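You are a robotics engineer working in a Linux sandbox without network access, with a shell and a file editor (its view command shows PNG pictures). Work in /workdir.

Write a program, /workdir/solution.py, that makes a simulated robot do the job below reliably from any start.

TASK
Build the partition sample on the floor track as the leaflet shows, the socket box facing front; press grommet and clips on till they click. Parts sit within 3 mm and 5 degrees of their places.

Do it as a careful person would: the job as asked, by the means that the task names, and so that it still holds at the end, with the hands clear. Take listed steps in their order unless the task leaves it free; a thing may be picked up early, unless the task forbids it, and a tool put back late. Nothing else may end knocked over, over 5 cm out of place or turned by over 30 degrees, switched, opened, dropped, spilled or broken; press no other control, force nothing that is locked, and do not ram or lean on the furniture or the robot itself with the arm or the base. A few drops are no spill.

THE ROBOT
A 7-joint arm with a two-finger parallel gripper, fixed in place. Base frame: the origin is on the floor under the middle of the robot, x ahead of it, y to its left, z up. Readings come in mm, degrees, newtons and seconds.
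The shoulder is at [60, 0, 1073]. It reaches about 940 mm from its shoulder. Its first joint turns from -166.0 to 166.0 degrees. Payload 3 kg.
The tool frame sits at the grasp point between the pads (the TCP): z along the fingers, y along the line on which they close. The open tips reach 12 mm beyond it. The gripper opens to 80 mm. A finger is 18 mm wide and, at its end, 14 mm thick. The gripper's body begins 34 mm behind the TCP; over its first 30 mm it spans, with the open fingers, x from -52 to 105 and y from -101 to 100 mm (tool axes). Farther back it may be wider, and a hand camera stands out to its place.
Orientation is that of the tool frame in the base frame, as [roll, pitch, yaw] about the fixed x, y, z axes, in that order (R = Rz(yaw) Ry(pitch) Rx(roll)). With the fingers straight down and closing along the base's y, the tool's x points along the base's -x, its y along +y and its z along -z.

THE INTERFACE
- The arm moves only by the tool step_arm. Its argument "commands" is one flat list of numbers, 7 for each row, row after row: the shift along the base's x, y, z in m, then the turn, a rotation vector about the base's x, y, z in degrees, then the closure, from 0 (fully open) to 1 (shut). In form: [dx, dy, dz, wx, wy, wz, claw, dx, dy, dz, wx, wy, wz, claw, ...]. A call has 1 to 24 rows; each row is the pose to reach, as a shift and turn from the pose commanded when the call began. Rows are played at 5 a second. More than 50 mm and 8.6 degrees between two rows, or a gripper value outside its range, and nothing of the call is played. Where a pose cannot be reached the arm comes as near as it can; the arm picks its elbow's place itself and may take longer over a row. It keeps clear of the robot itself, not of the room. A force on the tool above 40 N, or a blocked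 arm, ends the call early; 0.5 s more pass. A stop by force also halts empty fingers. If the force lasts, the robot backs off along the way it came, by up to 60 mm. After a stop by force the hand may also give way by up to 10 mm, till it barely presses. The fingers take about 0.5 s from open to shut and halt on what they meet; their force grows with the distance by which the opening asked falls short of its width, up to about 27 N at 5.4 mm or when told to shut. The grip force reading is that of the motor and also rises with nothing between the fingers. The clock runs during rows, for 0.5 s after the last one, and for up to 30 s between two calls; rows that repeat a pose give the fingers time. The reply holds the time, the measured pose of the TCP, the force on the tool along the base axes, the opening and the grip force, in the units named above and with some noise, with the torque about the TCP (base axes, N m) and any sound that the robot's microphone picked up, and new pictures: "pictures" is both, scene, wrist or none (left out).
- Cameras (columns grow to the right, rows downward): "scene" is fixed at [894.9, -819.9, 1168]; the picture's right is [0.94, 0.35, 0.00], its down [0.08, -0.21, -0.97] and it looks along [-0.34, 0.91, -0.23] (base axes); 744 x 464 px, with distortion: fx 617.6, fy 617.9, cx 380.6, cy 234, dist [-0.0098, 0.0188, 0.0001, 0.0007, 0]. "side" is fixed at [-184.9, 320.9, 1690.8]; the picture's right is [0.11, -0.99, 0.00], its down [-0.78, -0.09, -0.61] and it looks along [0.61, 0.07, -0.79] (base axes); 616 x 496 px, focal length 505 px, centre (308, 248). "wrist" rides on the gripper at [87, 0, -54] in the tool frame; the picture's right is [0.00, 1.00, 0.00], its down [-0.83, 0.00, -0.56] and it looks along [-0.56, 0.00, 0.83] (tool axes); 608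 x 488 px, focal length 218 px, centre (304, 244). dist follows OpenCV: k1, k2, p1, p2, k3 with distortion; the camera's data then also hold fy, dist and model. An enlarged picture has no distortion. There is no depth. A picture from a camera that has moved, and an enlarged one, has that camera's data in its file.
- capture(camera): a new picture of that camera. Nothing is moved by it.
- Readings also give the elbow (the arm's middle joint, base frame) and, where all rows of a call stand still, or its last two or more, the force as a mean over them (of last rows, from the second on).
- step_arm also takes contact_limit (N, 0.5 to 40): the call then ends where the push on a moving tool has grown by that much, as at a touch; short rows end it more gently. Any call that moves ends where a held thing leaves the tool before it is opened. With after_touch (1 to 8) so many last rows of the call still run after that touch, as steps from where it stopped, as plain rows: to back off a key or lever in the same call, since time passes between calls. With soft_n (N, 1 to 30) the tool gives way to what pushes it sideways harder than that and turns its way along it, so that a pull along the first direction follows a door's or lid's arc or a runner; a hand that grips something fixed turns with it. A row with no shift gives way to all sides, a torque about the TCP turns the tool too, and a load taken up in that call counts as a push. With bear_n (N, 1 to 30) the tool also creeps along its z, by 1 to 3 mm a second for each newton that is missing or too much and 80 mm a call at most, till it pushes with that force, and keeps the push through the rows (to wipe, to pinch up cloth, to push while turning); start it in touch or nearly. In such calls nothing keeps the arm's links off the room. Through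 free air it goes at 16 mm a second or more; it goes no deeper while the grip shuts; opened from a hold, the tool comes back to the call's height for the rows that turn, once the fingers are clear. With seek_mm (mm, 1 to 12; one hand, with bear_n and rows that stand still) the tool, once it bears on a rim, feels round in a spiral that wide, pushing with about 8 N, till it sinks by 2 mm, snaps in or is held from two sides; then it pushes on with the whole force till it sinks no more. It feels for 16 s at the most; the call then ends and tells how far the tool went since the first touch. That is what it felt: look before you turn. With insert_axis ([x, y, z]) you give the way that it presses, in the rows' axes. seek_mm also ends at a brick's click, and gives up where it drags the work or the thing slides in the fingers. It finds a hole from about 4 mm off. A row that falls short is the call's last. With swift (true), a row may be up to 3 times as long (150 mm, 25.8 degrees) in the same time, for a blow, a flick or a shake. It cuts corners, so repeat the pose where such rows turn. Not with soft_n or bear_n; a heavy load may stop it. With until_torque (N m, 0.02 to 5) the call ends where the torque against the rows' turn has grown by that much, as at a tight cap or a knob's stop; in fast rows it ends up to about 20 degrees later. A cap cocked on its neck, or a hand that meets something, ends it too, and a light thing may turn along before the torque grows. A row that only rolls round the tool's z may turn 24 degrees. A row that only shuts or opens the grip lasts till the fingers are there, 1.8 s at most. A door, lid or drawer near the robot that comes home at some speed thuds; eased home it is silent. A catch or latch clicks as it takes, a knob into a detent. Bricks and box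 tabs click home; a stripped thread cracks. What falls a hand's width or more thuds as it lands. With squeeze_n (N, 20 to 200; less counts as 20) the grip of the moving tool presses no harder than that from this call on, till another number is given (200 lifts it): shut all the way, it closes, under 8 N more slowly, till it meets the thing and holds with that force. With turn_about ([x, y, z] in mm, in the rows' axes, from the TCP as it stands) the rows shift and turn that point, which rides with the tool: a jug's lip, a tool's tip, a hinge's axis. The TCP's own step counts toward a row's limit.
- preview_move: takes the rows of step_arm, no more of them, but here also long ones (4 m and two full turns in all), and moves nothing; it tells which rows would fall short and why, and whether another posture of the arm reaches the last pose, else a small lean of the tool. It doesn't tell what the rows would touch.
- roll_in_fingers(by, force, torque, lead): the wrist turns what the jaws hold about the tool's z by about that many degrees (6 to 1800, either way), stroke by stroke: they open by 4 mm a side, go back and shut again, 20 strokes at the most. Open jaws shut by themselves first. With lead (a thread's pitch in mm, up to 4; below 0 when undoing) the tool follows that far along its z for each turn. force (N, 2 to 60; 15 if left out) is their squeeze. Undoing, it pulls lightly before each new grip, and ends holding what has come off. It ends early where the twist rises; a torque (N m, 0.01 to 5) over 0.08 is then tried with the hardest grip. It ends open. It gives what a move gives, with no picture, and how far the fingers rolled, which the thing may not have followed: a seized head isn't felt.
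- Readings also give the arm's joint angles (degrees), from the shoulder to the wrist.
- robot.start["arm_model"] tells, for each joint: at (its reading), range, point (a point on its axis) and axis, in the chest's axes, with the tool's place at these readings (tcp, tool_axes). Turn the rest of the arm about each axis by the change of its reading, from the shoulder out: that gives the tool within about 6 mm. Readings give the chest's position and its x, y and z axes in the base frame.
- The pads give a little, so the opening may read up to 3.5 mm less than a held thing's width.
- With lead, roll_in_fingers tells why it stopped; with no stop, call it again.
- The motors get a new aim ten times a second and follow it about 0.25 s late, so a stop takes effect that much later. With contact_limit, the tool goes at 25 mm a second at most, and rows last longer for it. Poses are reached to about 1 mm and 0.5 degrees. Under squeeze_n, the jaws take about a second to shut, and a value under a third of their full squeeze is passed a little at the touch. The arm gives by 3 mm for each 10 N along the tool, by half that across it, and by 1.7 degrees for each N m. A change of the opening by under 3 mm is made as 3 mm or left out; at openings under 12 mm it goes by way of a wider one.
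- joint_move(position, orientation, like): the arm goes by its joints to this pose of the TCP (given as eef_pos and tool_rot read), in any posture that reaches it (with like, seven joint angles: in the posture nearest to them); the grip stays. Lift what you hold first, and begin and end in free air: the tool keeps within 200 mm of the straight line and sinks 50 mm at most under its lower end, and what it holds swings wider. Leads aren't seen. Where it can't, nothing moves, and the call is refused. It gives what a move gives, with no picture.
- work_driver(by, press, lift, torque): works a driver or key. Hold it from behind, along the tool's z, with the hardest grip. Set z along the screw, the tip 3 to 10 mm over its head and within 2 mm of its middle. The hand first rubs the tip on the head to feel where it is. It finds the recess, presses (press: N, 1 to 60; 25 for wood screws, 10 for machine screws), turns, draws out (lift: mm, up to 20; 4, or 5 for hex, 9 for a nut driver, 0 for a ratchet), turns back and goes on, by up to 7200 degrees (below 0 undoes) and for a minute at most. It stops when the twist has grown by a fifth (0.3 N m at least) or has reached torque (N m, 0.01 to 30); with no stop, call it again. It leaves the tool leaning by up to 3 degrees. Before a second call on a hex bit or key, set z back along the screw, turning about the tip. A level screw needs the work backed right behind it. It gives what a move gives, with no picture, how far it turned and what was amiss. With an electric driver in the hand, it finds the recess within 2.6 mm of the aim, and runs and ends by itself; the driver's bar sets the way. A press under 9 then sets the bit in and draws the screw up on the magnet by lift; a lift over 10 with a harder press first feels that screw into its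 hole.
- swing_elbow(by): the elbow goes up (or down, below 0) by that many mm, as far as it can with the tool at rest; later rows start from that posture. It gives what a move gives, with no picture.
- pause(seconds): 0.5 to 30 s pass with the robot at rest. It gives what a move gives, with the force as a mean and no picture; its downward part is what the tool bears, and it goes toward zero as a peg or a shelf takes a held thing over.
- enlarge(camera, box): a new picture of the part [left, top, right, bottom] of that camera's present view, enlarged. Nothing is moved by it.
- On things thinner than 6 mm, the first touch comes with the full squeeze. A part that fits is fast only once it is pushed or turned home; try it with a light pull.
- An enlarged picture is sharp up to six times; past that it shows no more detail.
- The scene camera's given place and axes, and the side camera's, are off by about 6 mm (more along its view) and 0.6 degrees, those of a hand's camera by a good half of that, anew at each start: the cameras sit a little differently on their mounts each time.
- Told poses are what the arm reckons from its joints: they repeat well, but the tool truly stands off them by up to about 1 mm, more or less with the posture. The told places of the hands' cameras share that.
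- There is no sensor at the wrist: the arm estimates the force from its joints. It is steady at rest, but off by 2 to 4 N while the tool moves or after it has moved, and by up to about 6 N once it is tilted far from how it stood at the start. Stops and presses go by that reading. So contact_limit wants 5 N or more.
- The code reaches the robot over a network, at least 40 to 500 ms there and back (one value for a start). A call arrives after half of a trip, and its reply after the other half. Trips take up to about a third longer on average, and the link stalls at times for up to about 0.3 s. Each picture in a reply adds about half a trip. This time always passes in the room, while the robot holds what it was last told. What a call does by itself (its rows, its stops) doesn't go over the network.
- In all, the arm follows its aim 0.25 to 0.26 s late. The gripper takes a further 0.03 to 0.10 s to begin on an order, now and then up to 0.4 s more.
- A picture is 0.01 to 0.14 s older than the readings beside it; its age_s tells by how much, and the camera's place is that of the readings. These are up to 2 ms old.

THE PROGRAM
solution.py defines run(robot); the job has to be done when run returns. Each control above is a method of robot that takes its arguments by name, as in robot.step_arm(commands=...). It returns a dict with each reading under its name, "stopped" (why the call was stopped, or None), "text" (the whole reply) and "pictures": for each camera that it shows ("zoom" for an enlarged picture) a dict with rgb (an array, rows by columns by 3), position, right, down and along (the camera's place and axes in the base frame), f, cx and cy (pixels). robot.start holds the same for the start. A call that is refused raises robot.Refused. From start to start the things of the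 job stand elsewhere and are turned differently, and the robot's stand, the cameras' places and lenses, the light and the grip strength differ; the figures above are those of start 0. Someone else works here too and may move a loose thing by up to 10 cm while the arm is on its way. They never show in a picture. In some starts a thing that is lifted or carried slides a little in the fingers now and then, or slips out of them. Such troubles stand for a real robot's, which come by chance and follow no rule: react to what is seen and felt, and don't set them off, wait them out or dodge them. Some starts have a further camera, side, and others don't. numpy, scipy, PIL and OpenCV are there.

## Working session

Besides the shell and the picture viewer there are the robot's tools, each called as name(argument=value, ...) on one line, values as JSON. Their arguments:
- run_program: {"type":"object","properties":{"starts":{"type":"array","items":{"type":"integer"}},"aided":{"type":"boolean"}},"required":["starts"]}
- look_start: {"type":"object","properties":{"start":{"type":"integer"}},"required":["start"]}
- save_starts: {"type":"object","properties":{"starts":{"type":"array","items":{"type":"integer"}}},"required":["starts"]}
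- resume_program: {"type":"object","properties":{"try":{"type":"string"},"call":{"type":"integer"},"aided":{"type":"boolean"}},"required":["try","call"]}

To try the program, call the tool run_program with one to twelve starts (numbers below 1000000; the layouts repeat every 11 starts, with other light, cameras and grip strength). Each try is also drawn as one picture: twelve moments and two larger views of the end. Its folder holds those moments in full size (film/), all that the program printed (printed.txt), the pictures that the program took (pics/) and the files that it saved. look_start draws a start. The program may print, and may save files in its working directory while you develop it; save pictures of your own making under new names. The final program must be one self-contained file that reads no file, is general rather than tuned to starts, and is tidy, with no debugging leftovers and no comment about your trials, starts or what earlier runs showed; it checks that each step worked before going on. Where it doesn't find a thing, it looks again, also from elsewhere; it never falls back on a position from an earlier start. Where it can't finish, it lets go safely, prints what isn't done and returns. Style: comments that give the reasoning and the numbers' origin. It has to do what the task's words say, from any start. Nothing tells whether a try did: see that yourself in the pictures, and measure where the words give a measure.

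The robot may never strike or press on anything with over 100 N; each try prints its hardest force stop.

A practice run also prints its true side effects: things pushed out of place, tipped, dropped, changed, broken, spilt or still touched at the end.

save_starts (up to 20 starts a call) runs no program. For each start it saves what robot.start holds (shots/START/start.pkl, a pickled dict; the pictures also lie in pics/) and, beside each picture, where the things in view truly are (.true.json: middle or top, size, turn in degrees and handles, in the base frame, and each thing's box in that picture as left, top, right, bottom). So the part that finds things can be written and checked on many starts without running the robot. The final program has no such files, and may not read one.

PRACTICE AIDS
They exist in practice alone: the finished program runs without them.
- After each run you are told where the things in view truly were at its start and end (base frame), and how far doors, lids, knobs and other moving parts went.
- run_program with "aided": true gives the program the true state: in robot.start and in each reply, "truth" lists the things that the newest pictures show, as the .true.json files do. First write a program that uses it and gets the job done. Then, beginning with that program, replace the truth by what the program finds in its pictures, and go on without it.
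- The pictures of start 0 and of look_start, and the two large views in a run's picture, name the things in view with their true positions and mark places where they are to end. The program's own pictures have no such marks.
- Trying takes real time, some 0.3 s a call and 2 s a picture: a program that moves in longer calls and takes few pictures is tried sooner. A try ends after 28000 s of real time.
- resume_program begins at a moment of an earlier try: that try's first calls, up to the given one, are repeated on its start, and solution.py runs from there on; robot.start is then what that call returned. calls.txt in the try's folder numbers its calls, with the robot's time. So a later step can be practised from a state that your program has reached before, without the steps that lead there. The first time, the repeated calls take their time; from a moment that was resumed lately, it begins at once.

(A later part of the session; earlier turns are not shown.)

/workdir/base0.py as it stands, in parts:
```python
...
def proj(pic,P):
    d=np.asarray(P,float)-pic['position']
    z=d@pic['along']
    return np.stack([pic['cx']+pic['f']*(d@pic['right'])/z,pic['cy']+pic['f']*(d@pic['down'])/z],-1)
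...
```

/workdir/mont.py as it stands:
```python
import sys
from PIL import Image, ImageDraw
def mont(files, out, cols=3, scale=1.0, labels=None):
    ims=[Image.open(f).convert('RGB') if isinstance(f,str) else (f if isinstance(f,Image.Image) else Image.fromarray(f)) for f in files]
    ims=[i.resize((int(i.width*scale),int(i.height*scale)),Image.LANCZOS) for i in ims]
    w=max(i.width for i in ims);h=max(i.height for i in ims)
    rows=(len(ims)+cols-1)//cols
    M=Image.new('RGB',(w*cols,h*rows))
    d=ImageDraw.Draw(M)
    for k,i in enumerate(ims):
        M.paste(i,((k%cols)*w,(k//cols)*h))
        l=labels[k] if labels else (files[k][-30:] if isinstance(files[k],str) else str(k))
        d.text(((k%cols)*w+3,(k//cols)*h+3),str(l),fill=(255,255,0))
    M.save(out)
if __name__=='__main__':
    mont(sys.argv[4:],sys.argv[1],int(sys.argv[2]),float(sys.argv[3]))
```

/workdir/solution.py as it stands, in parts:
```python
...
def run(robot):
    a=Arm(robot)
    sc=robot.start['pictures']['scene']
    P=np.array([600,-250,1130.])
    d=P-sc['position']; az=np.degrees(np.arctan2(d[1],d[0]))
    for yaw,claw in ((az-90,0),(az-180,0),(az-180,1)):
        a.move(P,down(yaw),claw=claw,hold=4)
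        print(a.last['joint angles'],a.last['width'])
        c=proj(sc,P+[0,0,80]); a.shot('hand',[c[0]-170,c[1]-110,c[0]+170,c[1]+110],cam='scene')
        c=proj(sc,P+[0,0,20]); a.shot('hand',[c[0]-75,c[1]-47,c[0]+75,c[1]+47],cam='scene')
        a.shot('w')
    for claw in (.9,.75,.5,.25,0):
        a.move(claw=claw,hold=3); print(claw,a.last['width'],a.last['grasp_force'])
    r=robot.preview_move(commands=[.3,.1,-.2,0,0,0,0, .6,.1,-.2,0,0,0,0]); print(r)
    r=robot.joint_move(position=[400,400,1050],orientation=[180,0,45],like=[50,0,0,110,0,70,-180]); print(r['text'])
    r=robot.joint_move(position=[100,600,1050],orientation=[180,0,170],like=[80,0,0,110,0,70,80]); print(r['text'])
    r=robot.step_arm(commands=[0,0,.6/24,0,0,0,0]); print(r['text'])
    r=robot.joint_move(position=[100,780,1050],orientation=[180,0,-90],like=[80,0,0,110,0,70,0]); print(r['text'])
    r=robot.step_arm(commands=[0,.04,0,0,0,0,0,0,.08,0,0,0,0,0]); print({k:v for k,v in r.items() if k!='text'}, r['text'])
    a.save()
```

run_program(starts=[0])

```text
start 0: the program crashed; ended at 3 s after 2 calls; force stops 0; side effects: none; picture: runs/006_start0/film.png
truly, at the start (base frame, mm): steel stud middle [417.0, 690.0, 805.0], turned 171.0 degrees; steel stud middle [304.0, 725.0, 805.0], turned -120.0 degrees; steel stud middle [109.0, 526.0, 805.0], turned -143.0 degrees; wool slab middle [785.0, 283.0, 793.0], turned -178.0 degrees; blue socket box middle [700.0, 51.0, 782.0], turned 100.0 degrees; head track middle [248.0, 383.0, 757.0], turned -51.0 degrees; white conduit middle [598.0, 173.0, 793.0], turned -135.0 degrees; green plasterboard middle [186.0, 646.0, 815.0], turned -45.0 degrees; pink plasterboard middle [231.0, 691.0, 815.0], turned -45.0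 degrees; black grommet middle [476.0, 179.0, 748.0], turned 158.0 degrees; orange clip middle [380.0, 161.0, 751.0], turned -118.0 degrees; orange clip middle [580.0, 382.0, 751.0], turned 36.0 degrees
truly, at the end (base frame, mm): steel stud middle [417.0, 690.0, 805.0], turned 171.0 degrees; steel stud middle [304.0, 725.0, 805.0], turned -120.0 degrees; steel stud middle [109.0, 526.0, 805.0], turned -143.0 degrees; wool slab middle [785.0, 283.0, 793.0], turned -178.0 degrees; blue socket box middle [700.0, 51.0, 782.0], turned 100.0 degrees; head track middle [248.0, 383.0, 757.0], turned -51.0 degrees; white conduit middle [598.0, 173.0, 793.0], turned -135.0 degrees; green plasterboard middle [186.0, 646.0, 815.0], turned -45.0 degrees; pink plasterboard middle [231.0, 691.0, 815.0], turned -45.0 degrees; black grommet middle [476.0, 179.0, 748.0], turned 158.0 degrees; orange clip middle [380.0, 161.0, 751.0], turned -118.0 degrees; orange clip middle [580.0, 382.0, 751.0], turned 36.0 degrees
[-12.2, 6.4, -13.2, 102.0, 1.4, 71.8, -53.0] 79.9
Traceback (most recent call last):
  File "solution.py", line 60, in run
    c=proj(sc,P+[0,0,80]); a.shot('hand',[c[0]-170,c[1]-110,c[0]+170,c[1]+110],cam='scene')
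                           ~~~~~~^^^^^^^^^^^^^^^^^^^^^^^^^^^^^^^^^^^^^^^^^^^^^^^^^^^^^^^^^^
  File "solution.py", line 33, in shot
    r=s.r.capture(camera=cam) if box is None else s.r.enlarge(camera=cam,box=[int(b) for b in box])
                                                  ~~~~~~~~~~~^^^^^^^^^^^^^^^^^^^^^^^^^^^^^^^^^^^^^^
Refused: -65 is not a number from 0 to 464
```

```bash
cd /workdir; d=$(ls -d runs/* | tail -1); head -12 $d/printed.txt | cut -c1-900; grep -E "time_s|eef|joint angles|tool_rot" $d/printed.txt | cut -c1-150; python3 - <<'EOF'
import pickle,glob,cv2,numpy as np
from mont import mont
from base0 import *
d=sorted(glob.glob('runs/*'))[-1]
S=pickle.load(open(d+'/shots.pkl','rb'))
out=[]
for i,ax in ((0,0),(1,0),(3,1),(4,1),(7,1)):
    s=S[i]; k=2.4 if i in (0,3) else 6
    W,H=740,560
    xs=(np.arange(W)-W/2)/k; zs=(np.arange(H)-H)/k+20
    X,Z=np.meshgrid(xs,zs); L=np.zeros((H,W,3)); L[...,ax]=X; L[...,2]=Z
    uv=proj(s['pic'],L@s['R'].T+s['p']).astype(np.float32)
    im=cv2.remap(s['pic']['rgb'],uv[...,0],uv[...,1],cv2.INTER_LINEAR)
    st=20 if k<3 else 10
    for x in range(-140,141,st):
        px=int(x*k+W/2); im[:,max(0,min(W-1,px))][::4]=(255,0,0); cv2.putText(im,str(x),(px-10,10),0,.35,(255,255,0))
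    for z in range(-220,20,st):
        py=int((z-20)*k+H)
        if py>=0: im[py,::4]=(255,0,0); cv2.putText(im,str(z),(0,py),0,.35,(255,255,0))
    out.append(im)
out.append(S[8]['pic']['rgb'])
mont(out,'v/a.png',3,.9)
EOF
```

```text
[-12.2, 6.4, -13.2, 102.0, 1.4, 71.8, -53.0] 79.9
Traceback (most recent call last):
  File "solution.py", line 60, in run
    c=proj(sc,P+[0,0,80]); a.shot('hand',[c[0]-170,c[1]-110,c[0]+170,c[1]+110],cam='scene')
                           ~~~~~~^^^^^^^^^^^^^^^^^^^^^^^^^^^^^^^^^^^^^^^^^^^^^^^^^^^^^^^^^^
  File "solution.py", line 33, in shot
    r=s.r.capture(camera=cam) if box is None else s.r.enlarge(camera=cam,box=[int(b) for b in box])
  File "<stdin>", line 5, in <module>
FileNotFoundError: [Errno 2] No such file or directory: 'runs/006_start0/shots.pkl'
```

View /workdir/v/a.png

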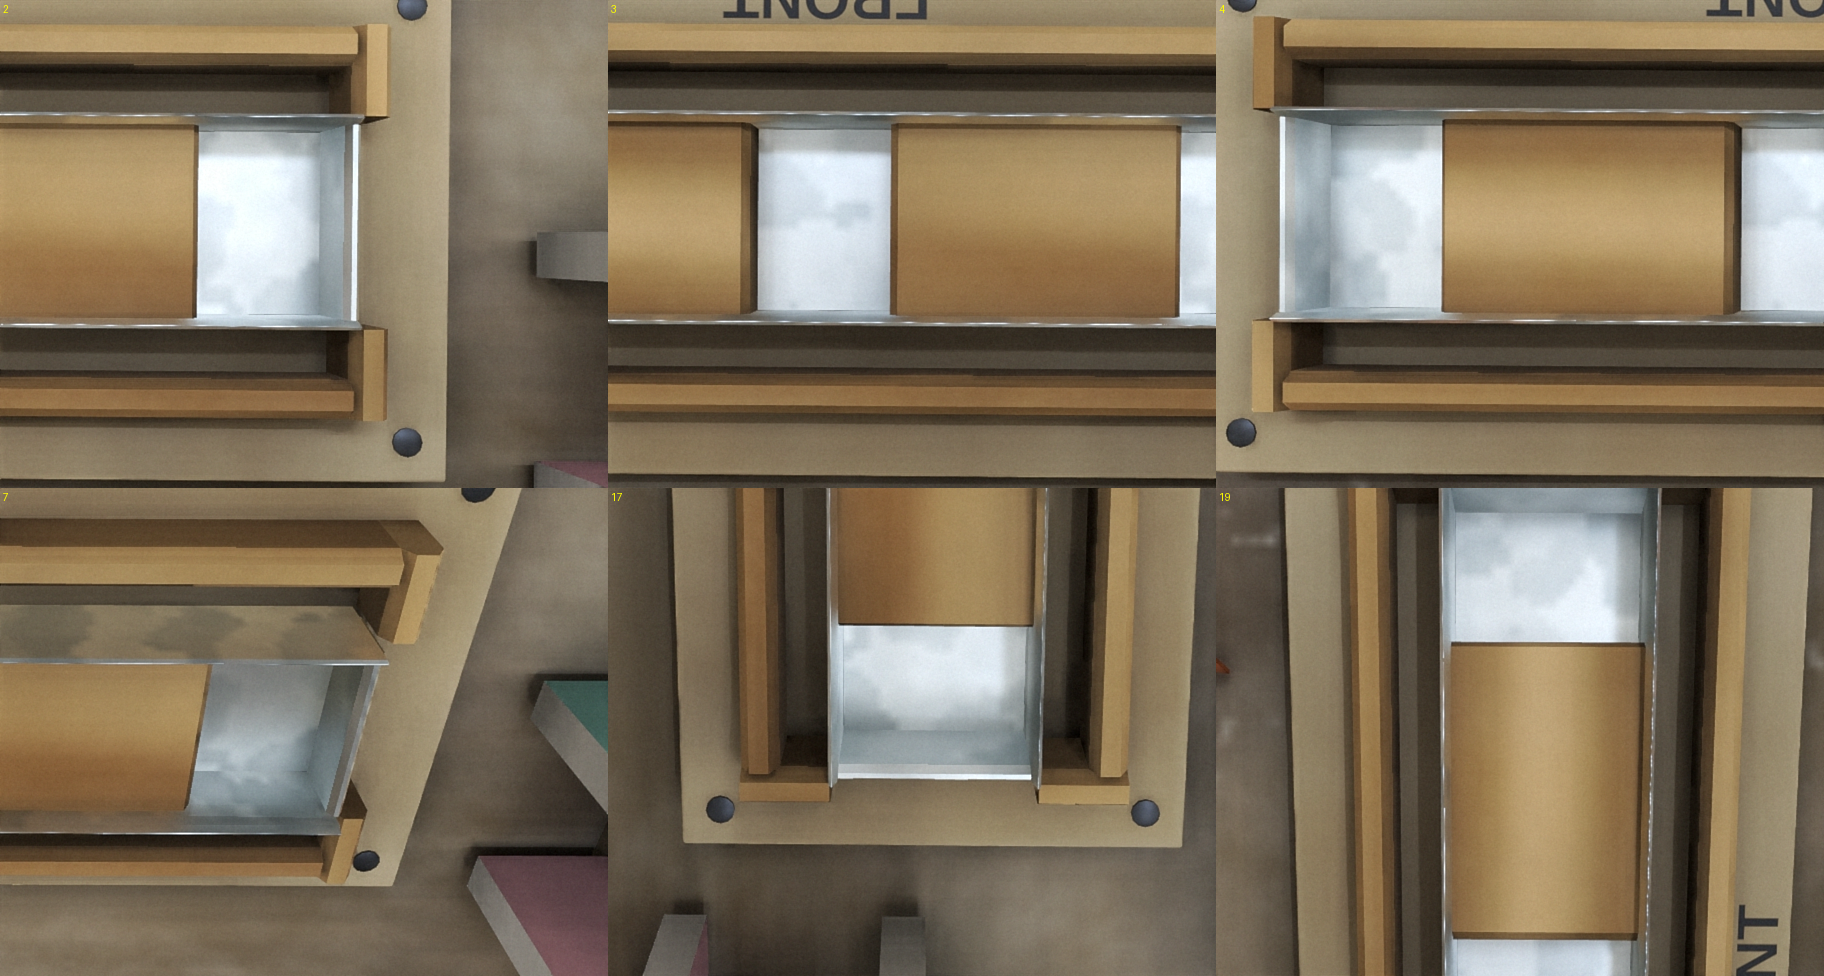

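```bash
cd /workdir; sed -i 's/P=np.array(\[600,-250,1130.\])/P=np.array([560,-150,1060.])/; s/box=\[int(b) for b in box\]/box=[max(0,int(b)) for b in box]/' solution.py base0.py; cat > hand_view.py <<'EOF'
import pickle,glob,cv2,numpy as np
from mont import mont
from base0 import *
d=sorted(glob.glob('runs/*'))[-1]
S=pickle.load(open(d+'/shots.pkl','rb'))
out=[]
for i,ax in ((0,0),(1,0),(3,1),(4,1),(7,1)):
    s=S[i]; k=2.4 if i in (0,3) else 6
    W,H=740,560
    xs=(np.arange(W)-W/2)/k; zs=(np.arange(H)-H)/k+20
    X,Z=np.meshgrid(xs,zs); L=np.zeros((H,W,3)); L[...,ax]=X; L[...,2]=Z
    uv=proj(s['pic'],L@s['R'].T+s['p']).astype(np.float32)
    im=cv2.remap(s['pic']['rgb'],uv[...,0],uv[...,1],cv2.INTER_LINEAR)
    st=20 if k<3 else 10
    for x in range(-140,141,st):
        px=int(x*k+W/2); im[:,max(0,min(W-1,px))][::4]=(255,0,0); cv2.putText(im,str(x),(px-10,10),0,.35,(255,255,0))
    for z in range(-220,20,st):
        py=int((z-20)*k+H)
        if py>=0: im[py,::4]=(255,0,0); cv2.putText(im,str(z),(0,py),0,.35,(255,255,0))
    out.append(im)
out.append(S[8]['pic']['rgb'])
mont(out,'v/a.png',3,.9)
EOF
rm v/a.png
```

```text
(no output)
```

run_program(starts=[0])

```text
start 0: the program ran to its end; ended at 36 s after 23 calls; force stops 0; side effects: none; picture: runs/007_start0/film.png
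truly, at the start (base frame, mm): steel stud middle [417.0, 690.0, 805.0], turned 171.0 degrees; steel stud middle [304.0, 725.0, 805.0], turned -120.0 degrees; steel stud middle [109.0, 526.0, 805.0], turned -143.0 degrees; wool slab middle [785.0, 283.0, 793.0], turned -178.0 degrees; blue socket box middle [700.0, 51.0, 782.0], turned 100.0 degrees; head track middle [248.0, 383.0, 757.0], turned -51.0 degrees; white conduit middle [598.0, 173.0, 793.0], turned -135.0 degrees; green plasterboard middle [186.0, 646.0, 815.0], turned -45.0 degrees; pink plasterboard middle [231.0, 691.0, 815.0], turned -45.0 degrees; black grommet middle [476.0, 179.0, 748.0], turned 158.0 degrees; orange clip middle [380.0, 161.0, 751.0], turned -118.0 degrees; orange clip middle [580.0, 382.0, 751.0], turned 36.0 degrees
truly, at the end (base frame, mm): steel stud middle [417.0, 690.0, 805.0], turned 171.0 degrees; steel stud middle [304.0, 725.0, 805.0], turned -120.0 degrees; steel stud middle [109.0, 526.0, 805.0], turned -143.0 degrees; wool slab middle [785.0, 283.0, 793.0], turned -178.0 degrees; blue socket box middle [700.0, 51.0, 782.0], turned 100.0 degrees; head track middle [248.0, 383.0, 757.0], turned -51.0 degrees; white conduit middle [598.0, 173.0, 793.0], turned -135.0 degrees; green plasterboard middle [186.0, 646.0, 815.0], turned -45.0 degrees; pink plasterboard middle [231.0, 691.0, 815.0], turned -45.0 degrees; black grommet middle [476.0, 179.0, 748.0], turned 158.0 degrees; orange clip middle [380.0, 161.0, 751.0], turned -118.0 degrees; orange clip middle [580.0, 382.0, 751.0], turned 36.0 degrees
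rque: [0.14, -0.01, -0.02]
width: 79.9
grasp_force: 0.0
joint angles: [58.1, -2.5, -8.4, 124.7, -0.4, 58.1, -175.0]
elbow: [105.9, 50.9, 1392.0]
chest position: [-0.1, 0.0, 1073.0]
chest axes: [[1.0, 0.0, 0.0], [0.0, 1.0, 0.0], [0.0, 0.0, 1.0]]
time_s: 30.8
eef_pos: [100.1, 600.1, 1050.5]
tool_rot: [-179.8, 0.1, 170.0]
wrist_force: [0.3, -0.8, -0.3]
ft_torque: [0.14, -0.06, -0.13]
width: 79.9
grasp_force: 0.0
joint angles: [87.0, 10.3, -0.9, 108.4, 0.1, 61.6, 96.1]
elbow: [68.0, 136.9, 1369.0]
chest position: [-0.1, 0.0, 1073.0]
chest axes: [[1.0, 0.0, 0.0], [0.0, 1.0, 0.0], [0.0, 0.0, 1.0]]
time_s: 31.6
eef_pos: [100.1, 599.7, 1075.1]
tool_rot: [-179.8, 0.1, 170.1]
wrist_force: [-0.9, 0.9, -1.8]
ft_torque: [-0.08, -0.18, -0.1]
width: 79.9
grasp_force: 0.1
joint angles: [86.8, 9.1, -0.6, 106.2, 0.0, 64.9, 96.1]
elbow: [68.0, 131.0, 1372.0]
joints allow a turn about the tool's z of: [20.0, -310.0]
chest position: [-0.1, 0.0, 1073.0]
chest axes: [[1.0, 0.0, 0.0], [0.0, 1.0, 0.0], [0.0, 0.0, 1.0]]
time_s: 34.7
eef_pos: [100.0, 779.4, 1049.9]
tool_rot: [179.9, -0.2, -89.7]
wrist_force: [-0.4, -0.6, 0.1]
ft_torque: [0.05, -0.08, -0.03]
width: 79.9
grasp_force: 0.1
joint angles: [84.3, 55.8, 7.3, 35.6, -6.0, 89.0, -1.7]
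elbow: [80.0, 307.0, 1183.1]
chest position: [-0.1, -0.1, 1073.0]
chest axes: [[1.0, 0.0, 0.0], [0.0, 1.0, 0.0002], [0.0, -0.0002, 1.0]]
{'stopped': None, 'time_s': 35.7, 'eef_pos': [100.0, 782.5, 1049.8], 'tool_rot': [-180.0, 0.0, -89.8], 'wrist_force': [-1.7, 0.1, 0.0], 'ft_torque': [0.0, -0.2, -0.07], 'width': 79.9, 'grasp_force': 0.1, 'joint angles': [85.1, 60.7, 6.9, 26.6, -6.0, 92.8, -1.9], 'elbow': [76.9, 315.0, 1156.1], 'out of reach, approached as far as the arm can': 'row 1 (row 1: the arm is stretched; short by 37.0 mm and 0.0 degrees)', "joints allow a turn about the tool's z of": [120.0, -210.0], 'chest position': [-0.1, 0.0, 1073.0], 'chest axes': [[1.0, 0.0, 0.0], [0.0, 1.0, 0.0], [0.0, 0.0, 1.0]], 'pictures': {}} time_s: 35.7
eef_pos: [100.0, 782.5, 1049.8]
tool_rot: [-180.0, 0.0, -89.8]
wrist_force: [-1.7, 0.1, 0.0]
ft_torque: [0.0, -0.2, -0.07]
width: 79.9
grasp_force: 0.1
joint angles: [85.1, 60.7, 6.9, 26.6, -6.0, 92.8, -1.9]
elbow: [76.9, 315.0, 1156.1]
out of reach, approached as far as the arm can: row 1 (row 1: the arm is stretched; short by 37.0 mm and 0.0 degrees)
joints allow a turn about the tool's z of: [120.0, -210.0]
chest position: [-0.1, 0.0, 1073.0]
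chest axes: [[1.0, 0.0, 0.0], [0.0, 1.0, 0.0], [0.0, 0.0, 1.0]]
```

```bash
cd /workdir; d=$(ls -d runs/* | tail -1); head -9 $d/printed.txt | cut -c1-1200; tail -n +10 $d/printed.txt | grep -vE "^(chest|ft_|grasp|elbow|width|wrist_f)" | cut -c1-500; python3 hand_view.py
```

```text
[-7.3, -3.6, -9.2, 124.4, -0.6, 59.3, -42.8] 79.9
[-9.8, -3.7, -6.8, 124.6, -0.6, 59.0, 47.1] 79.9
[-9.8, -3.7, -6.8, 124.6, -0.6, 59.0, 47.1] 0.0
0.9 8.1 0.0
0.75 20.0 0.1
0.5 40.0 0.1
0.25 59.9 0.0
0 79.9 0.1
{'stopped': None, 'text': 'would fall short: row 2 (row 2: the arm is stretched; short by 294.0 mm and 0.0 degrees; no clear posture reaches the last pose from here)', 'would fall short': 'row 2 (row 2: the arm is stretched; short by 294.0 mm and 0.0 degrees; no clear posture reaches the last pose from here)', 'pictures': {}}
time_s: 23.6
eef_pos: [400.1, 399.6, 1050.3]
tool_rot: [180.0, 0.2, 44.9]
joint angles: [58.1, -2.5, -8.4, 124.7, -0.4, 58.1, -175.0]
time_s: 30.8
eef_pos: [100.1, 600.1, 1050.5]
tool_rot: [-179.8, 0.1, 170.0]
joint angles: [87.0, 10.3, -0.9, 108.4, 0.1, 61.6, 96.1]
time_s: 31.6
eef_pos: [100.1, 599.7, 1075.1]
tool_rot: [-179.8, 0.1, 170.1]
joint angles: [86.8, 9.1, -0.6, 106.2, 0.0, 64.9, 96.1]
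joints allow a turn about the tool's z of: [20.0, -310.0]
time_s: 34.7
eef_pos: [100.0, 779.4, 1049.9]
tool_rot: [179.9, -0.2, -89.7]
joint angles: [84.3, 55.8, 7.3, 35.6, -6.0, 89.0, -1.7]
{'stopped': None, 'time_s': 35.7, 'eef_pos': [100.0, 782.5, 1049.8], 'tool_rot': [-180.0, 0.0, -89.8], 'wrist_force': [-1.7, 0.1, 0.0], 'ft_torque': [0.0, -0.2, -0.07], 'width': 79.9, 'grasp_force': 0.1, 'joint angles': [85.1, 60.7, 6.9, 26.6, -6.0, 92.8, -1.9], 'elbow': [76.9, 315.0, 1156.1], 'out of reach, approached as far as the arm can': 'row 1 (row 1: the arm is stretched; short by 37.0 mm and 0.0 degrees)', "joints allow a turn about the tool's z of": [120.0, -210.0], 'chest position': [-
eef_pos: [100.0, 782.5, 1049.8]
tool_rot: [-180.0, 0.0, -89.8]
joint angles: [85.1, 60.7, 6.9, 26.6, -6.0, 92.8, -1.9]
out of reach, approached as far as the arm can: row 1 (row 1: the arm is stretched; short by 37.0 mm and 0.0 degrees)
joints allow a turn about the tool's z of: [120.0, -210.0]
```

View /workdir/v/a.png

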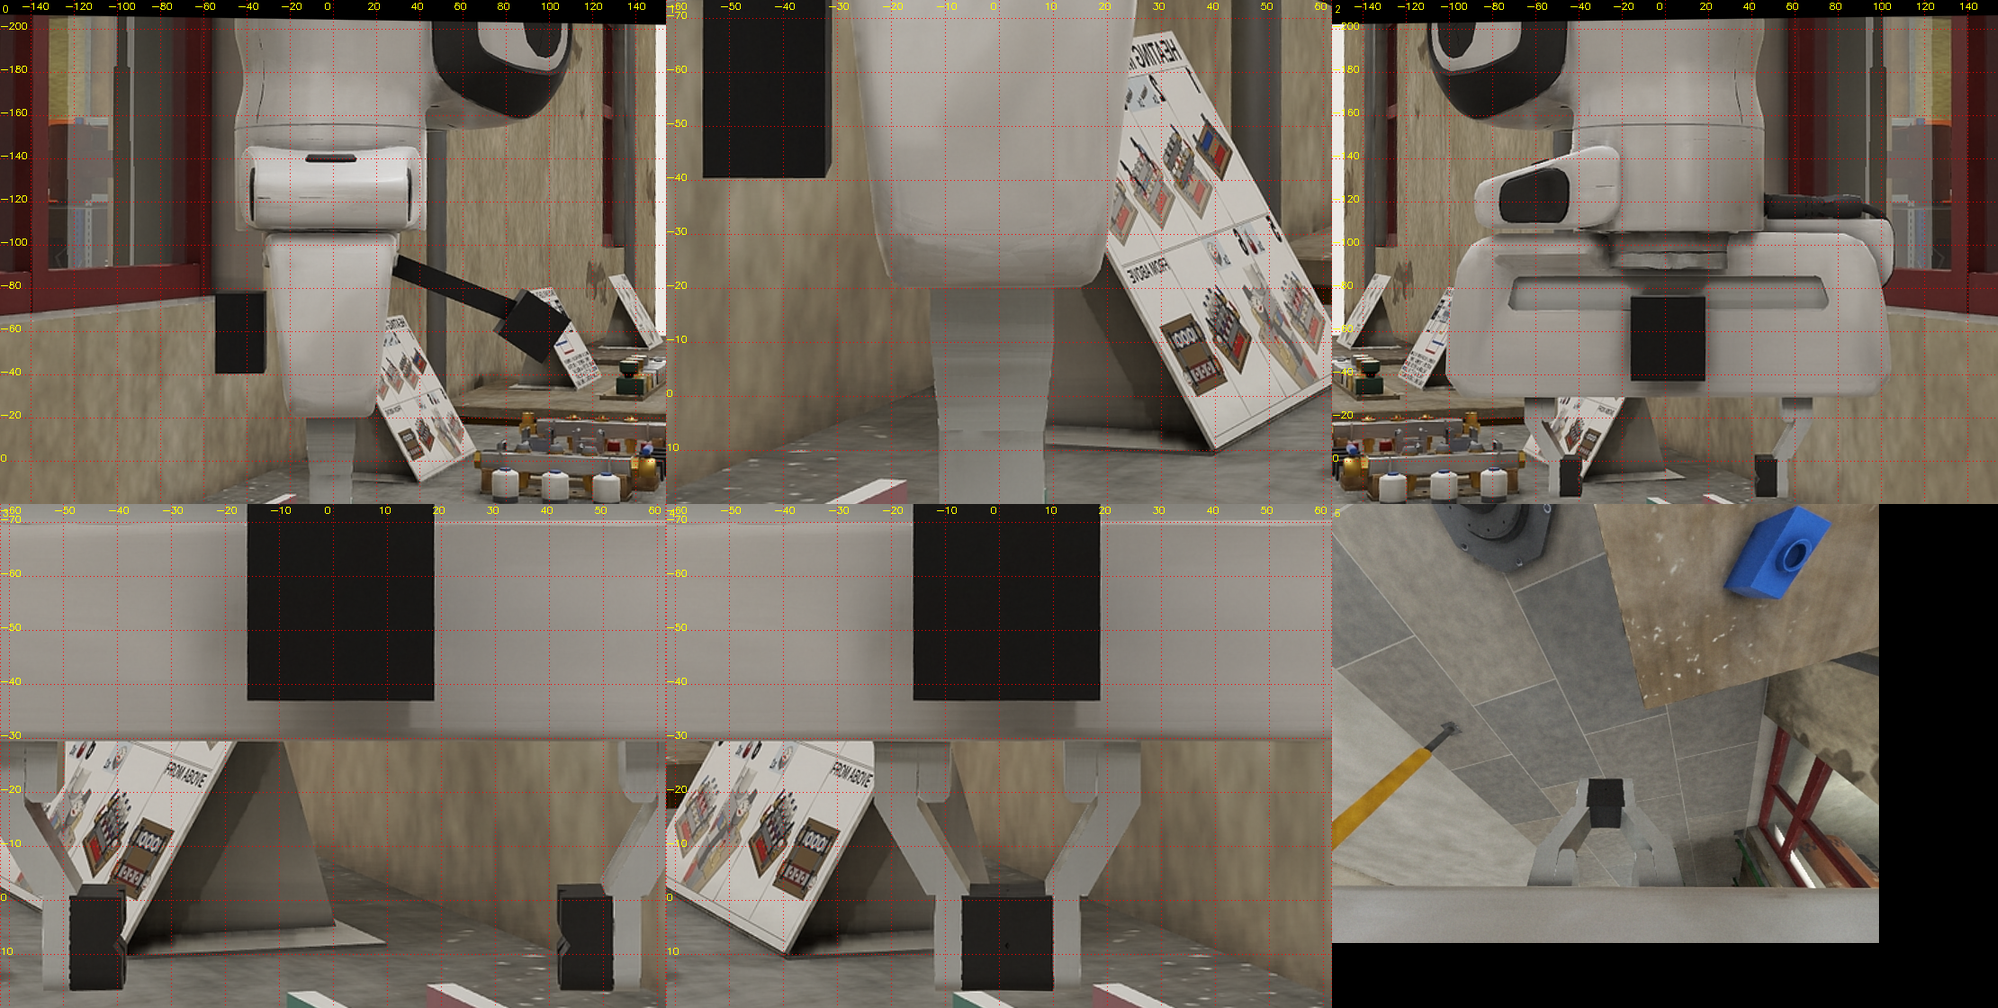

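```bash
mkdir -p /workdir/src; cd /workdir; cat > src/a_head.py <<'EOF'
"""Builds the partition sample as its leaflet shows."""
import itertools

import cv2
import numpy as np
from scipy import ndimage
from scipy.spatial import ConvexHull
from scipy.spatial.transform import Rotation

# ---------------------------------------------------------------------------
# Poses: 4 x 4 matrices, millimetres and degrees.
# ---------------------------------------------------------------------------


def shift(x=0.0, y=0.0, z=0.0):
    T = np.eye(4)
    T[:3, 3] = x, y, z
    return T


def turn(axis, angle):
    T = np.eye(4)
    T[:3, :3] = Rotation.from_euler(axis, angle, degrees=True).as_matrix()
    return T


def twist(six):
    """The pose of a shift and a rotation vector (radians)."""
    T = shift(*six[:3])
    T[:3, :3] = Rotation.from_rotvec(six[3:6]).as_matrix()
    return T


def untwist(T):
    return np.r_[T[:3, 3], Rotation.from_matrix(T[:3, :3]).as_rotvec()]


def inv(T):
    out = np.eye(4)
    out[:3, :3] = T[:3, :3].T
    out[:3, 3] = -T[:3, :3].T @ T[:3, 3]
    return out


def apply(T, points):
    return np.asarray(points, float) @ T[:3, :3].T + T[:3, 3]


def apart(A, B):
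    """Distance and angle between two poses."""
    six = untwist(inv(A) @ B)
    return np.linalg.norm(six[:3]), np.degrees(np.linalg.norm(six[3:]))


def between(A, B, share):
    """The pose that share of the straight way from A to B."""
    T = A @ twist(np.r_[0, 0, 0, untwist(inv(A) @ B)[3:] * share])
    T[:3, 3] = A[:3, 3] + (B[:3, 3] - A[:3, 3]) * share
    return T


def heading(vector):
    return np.degrees(np.arctan2(vector[1], vector[0]))


def unit(v):
    return v / (np.linalg.norm(v, axis=-1, keepdims=True) + 1e-12)


EOF
cat > meas0.py <<'EOF'
exec(open('src/a_head.py').read())
import pickle
from mont import mont
from base0 import proj
S=pickle.load(open('runs/005_start0/shots.pkl','rb'))
T=turn('z',-45)@shift(-25,585,0)
out=[]
for i,z in ((1,756),(16,756),(26,756),(6,756)):
    k=2.2;W,H=900,420
    X,Y=np.meshgrid((np.arange(W)-W/2)/k,-(np.arange(H)-H/2)/k)
    uv=(proj(S[i]['pic'],apply(T,np.dstack([X,Y,X*0+z])))-.5).astype(np.float32)
    im=cv2.remap(S[i]['pic']['rgb'],uv[...,0],uv[...,1],cv2.INTER_LINEAR)
    for x in range(-200,201,20):
        px=min(W-1,int(x*k+W/2)); im[::4,px]=(255,0,0); cv2.putText(im,str(x),(px-10,10),0,.35,(255,255,0))
    for y in range(-80,81,20):
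        py=int(-y*k+H/2); im[py,::4]=(255,0,0); cv2.putText(im,str(y),(0,py),0,.35,(255,255,0))
    out.append(im)
mont(out,'v/a.png',2,.9)
EOF
python3 meas0.py
```

```text
(no output)
```

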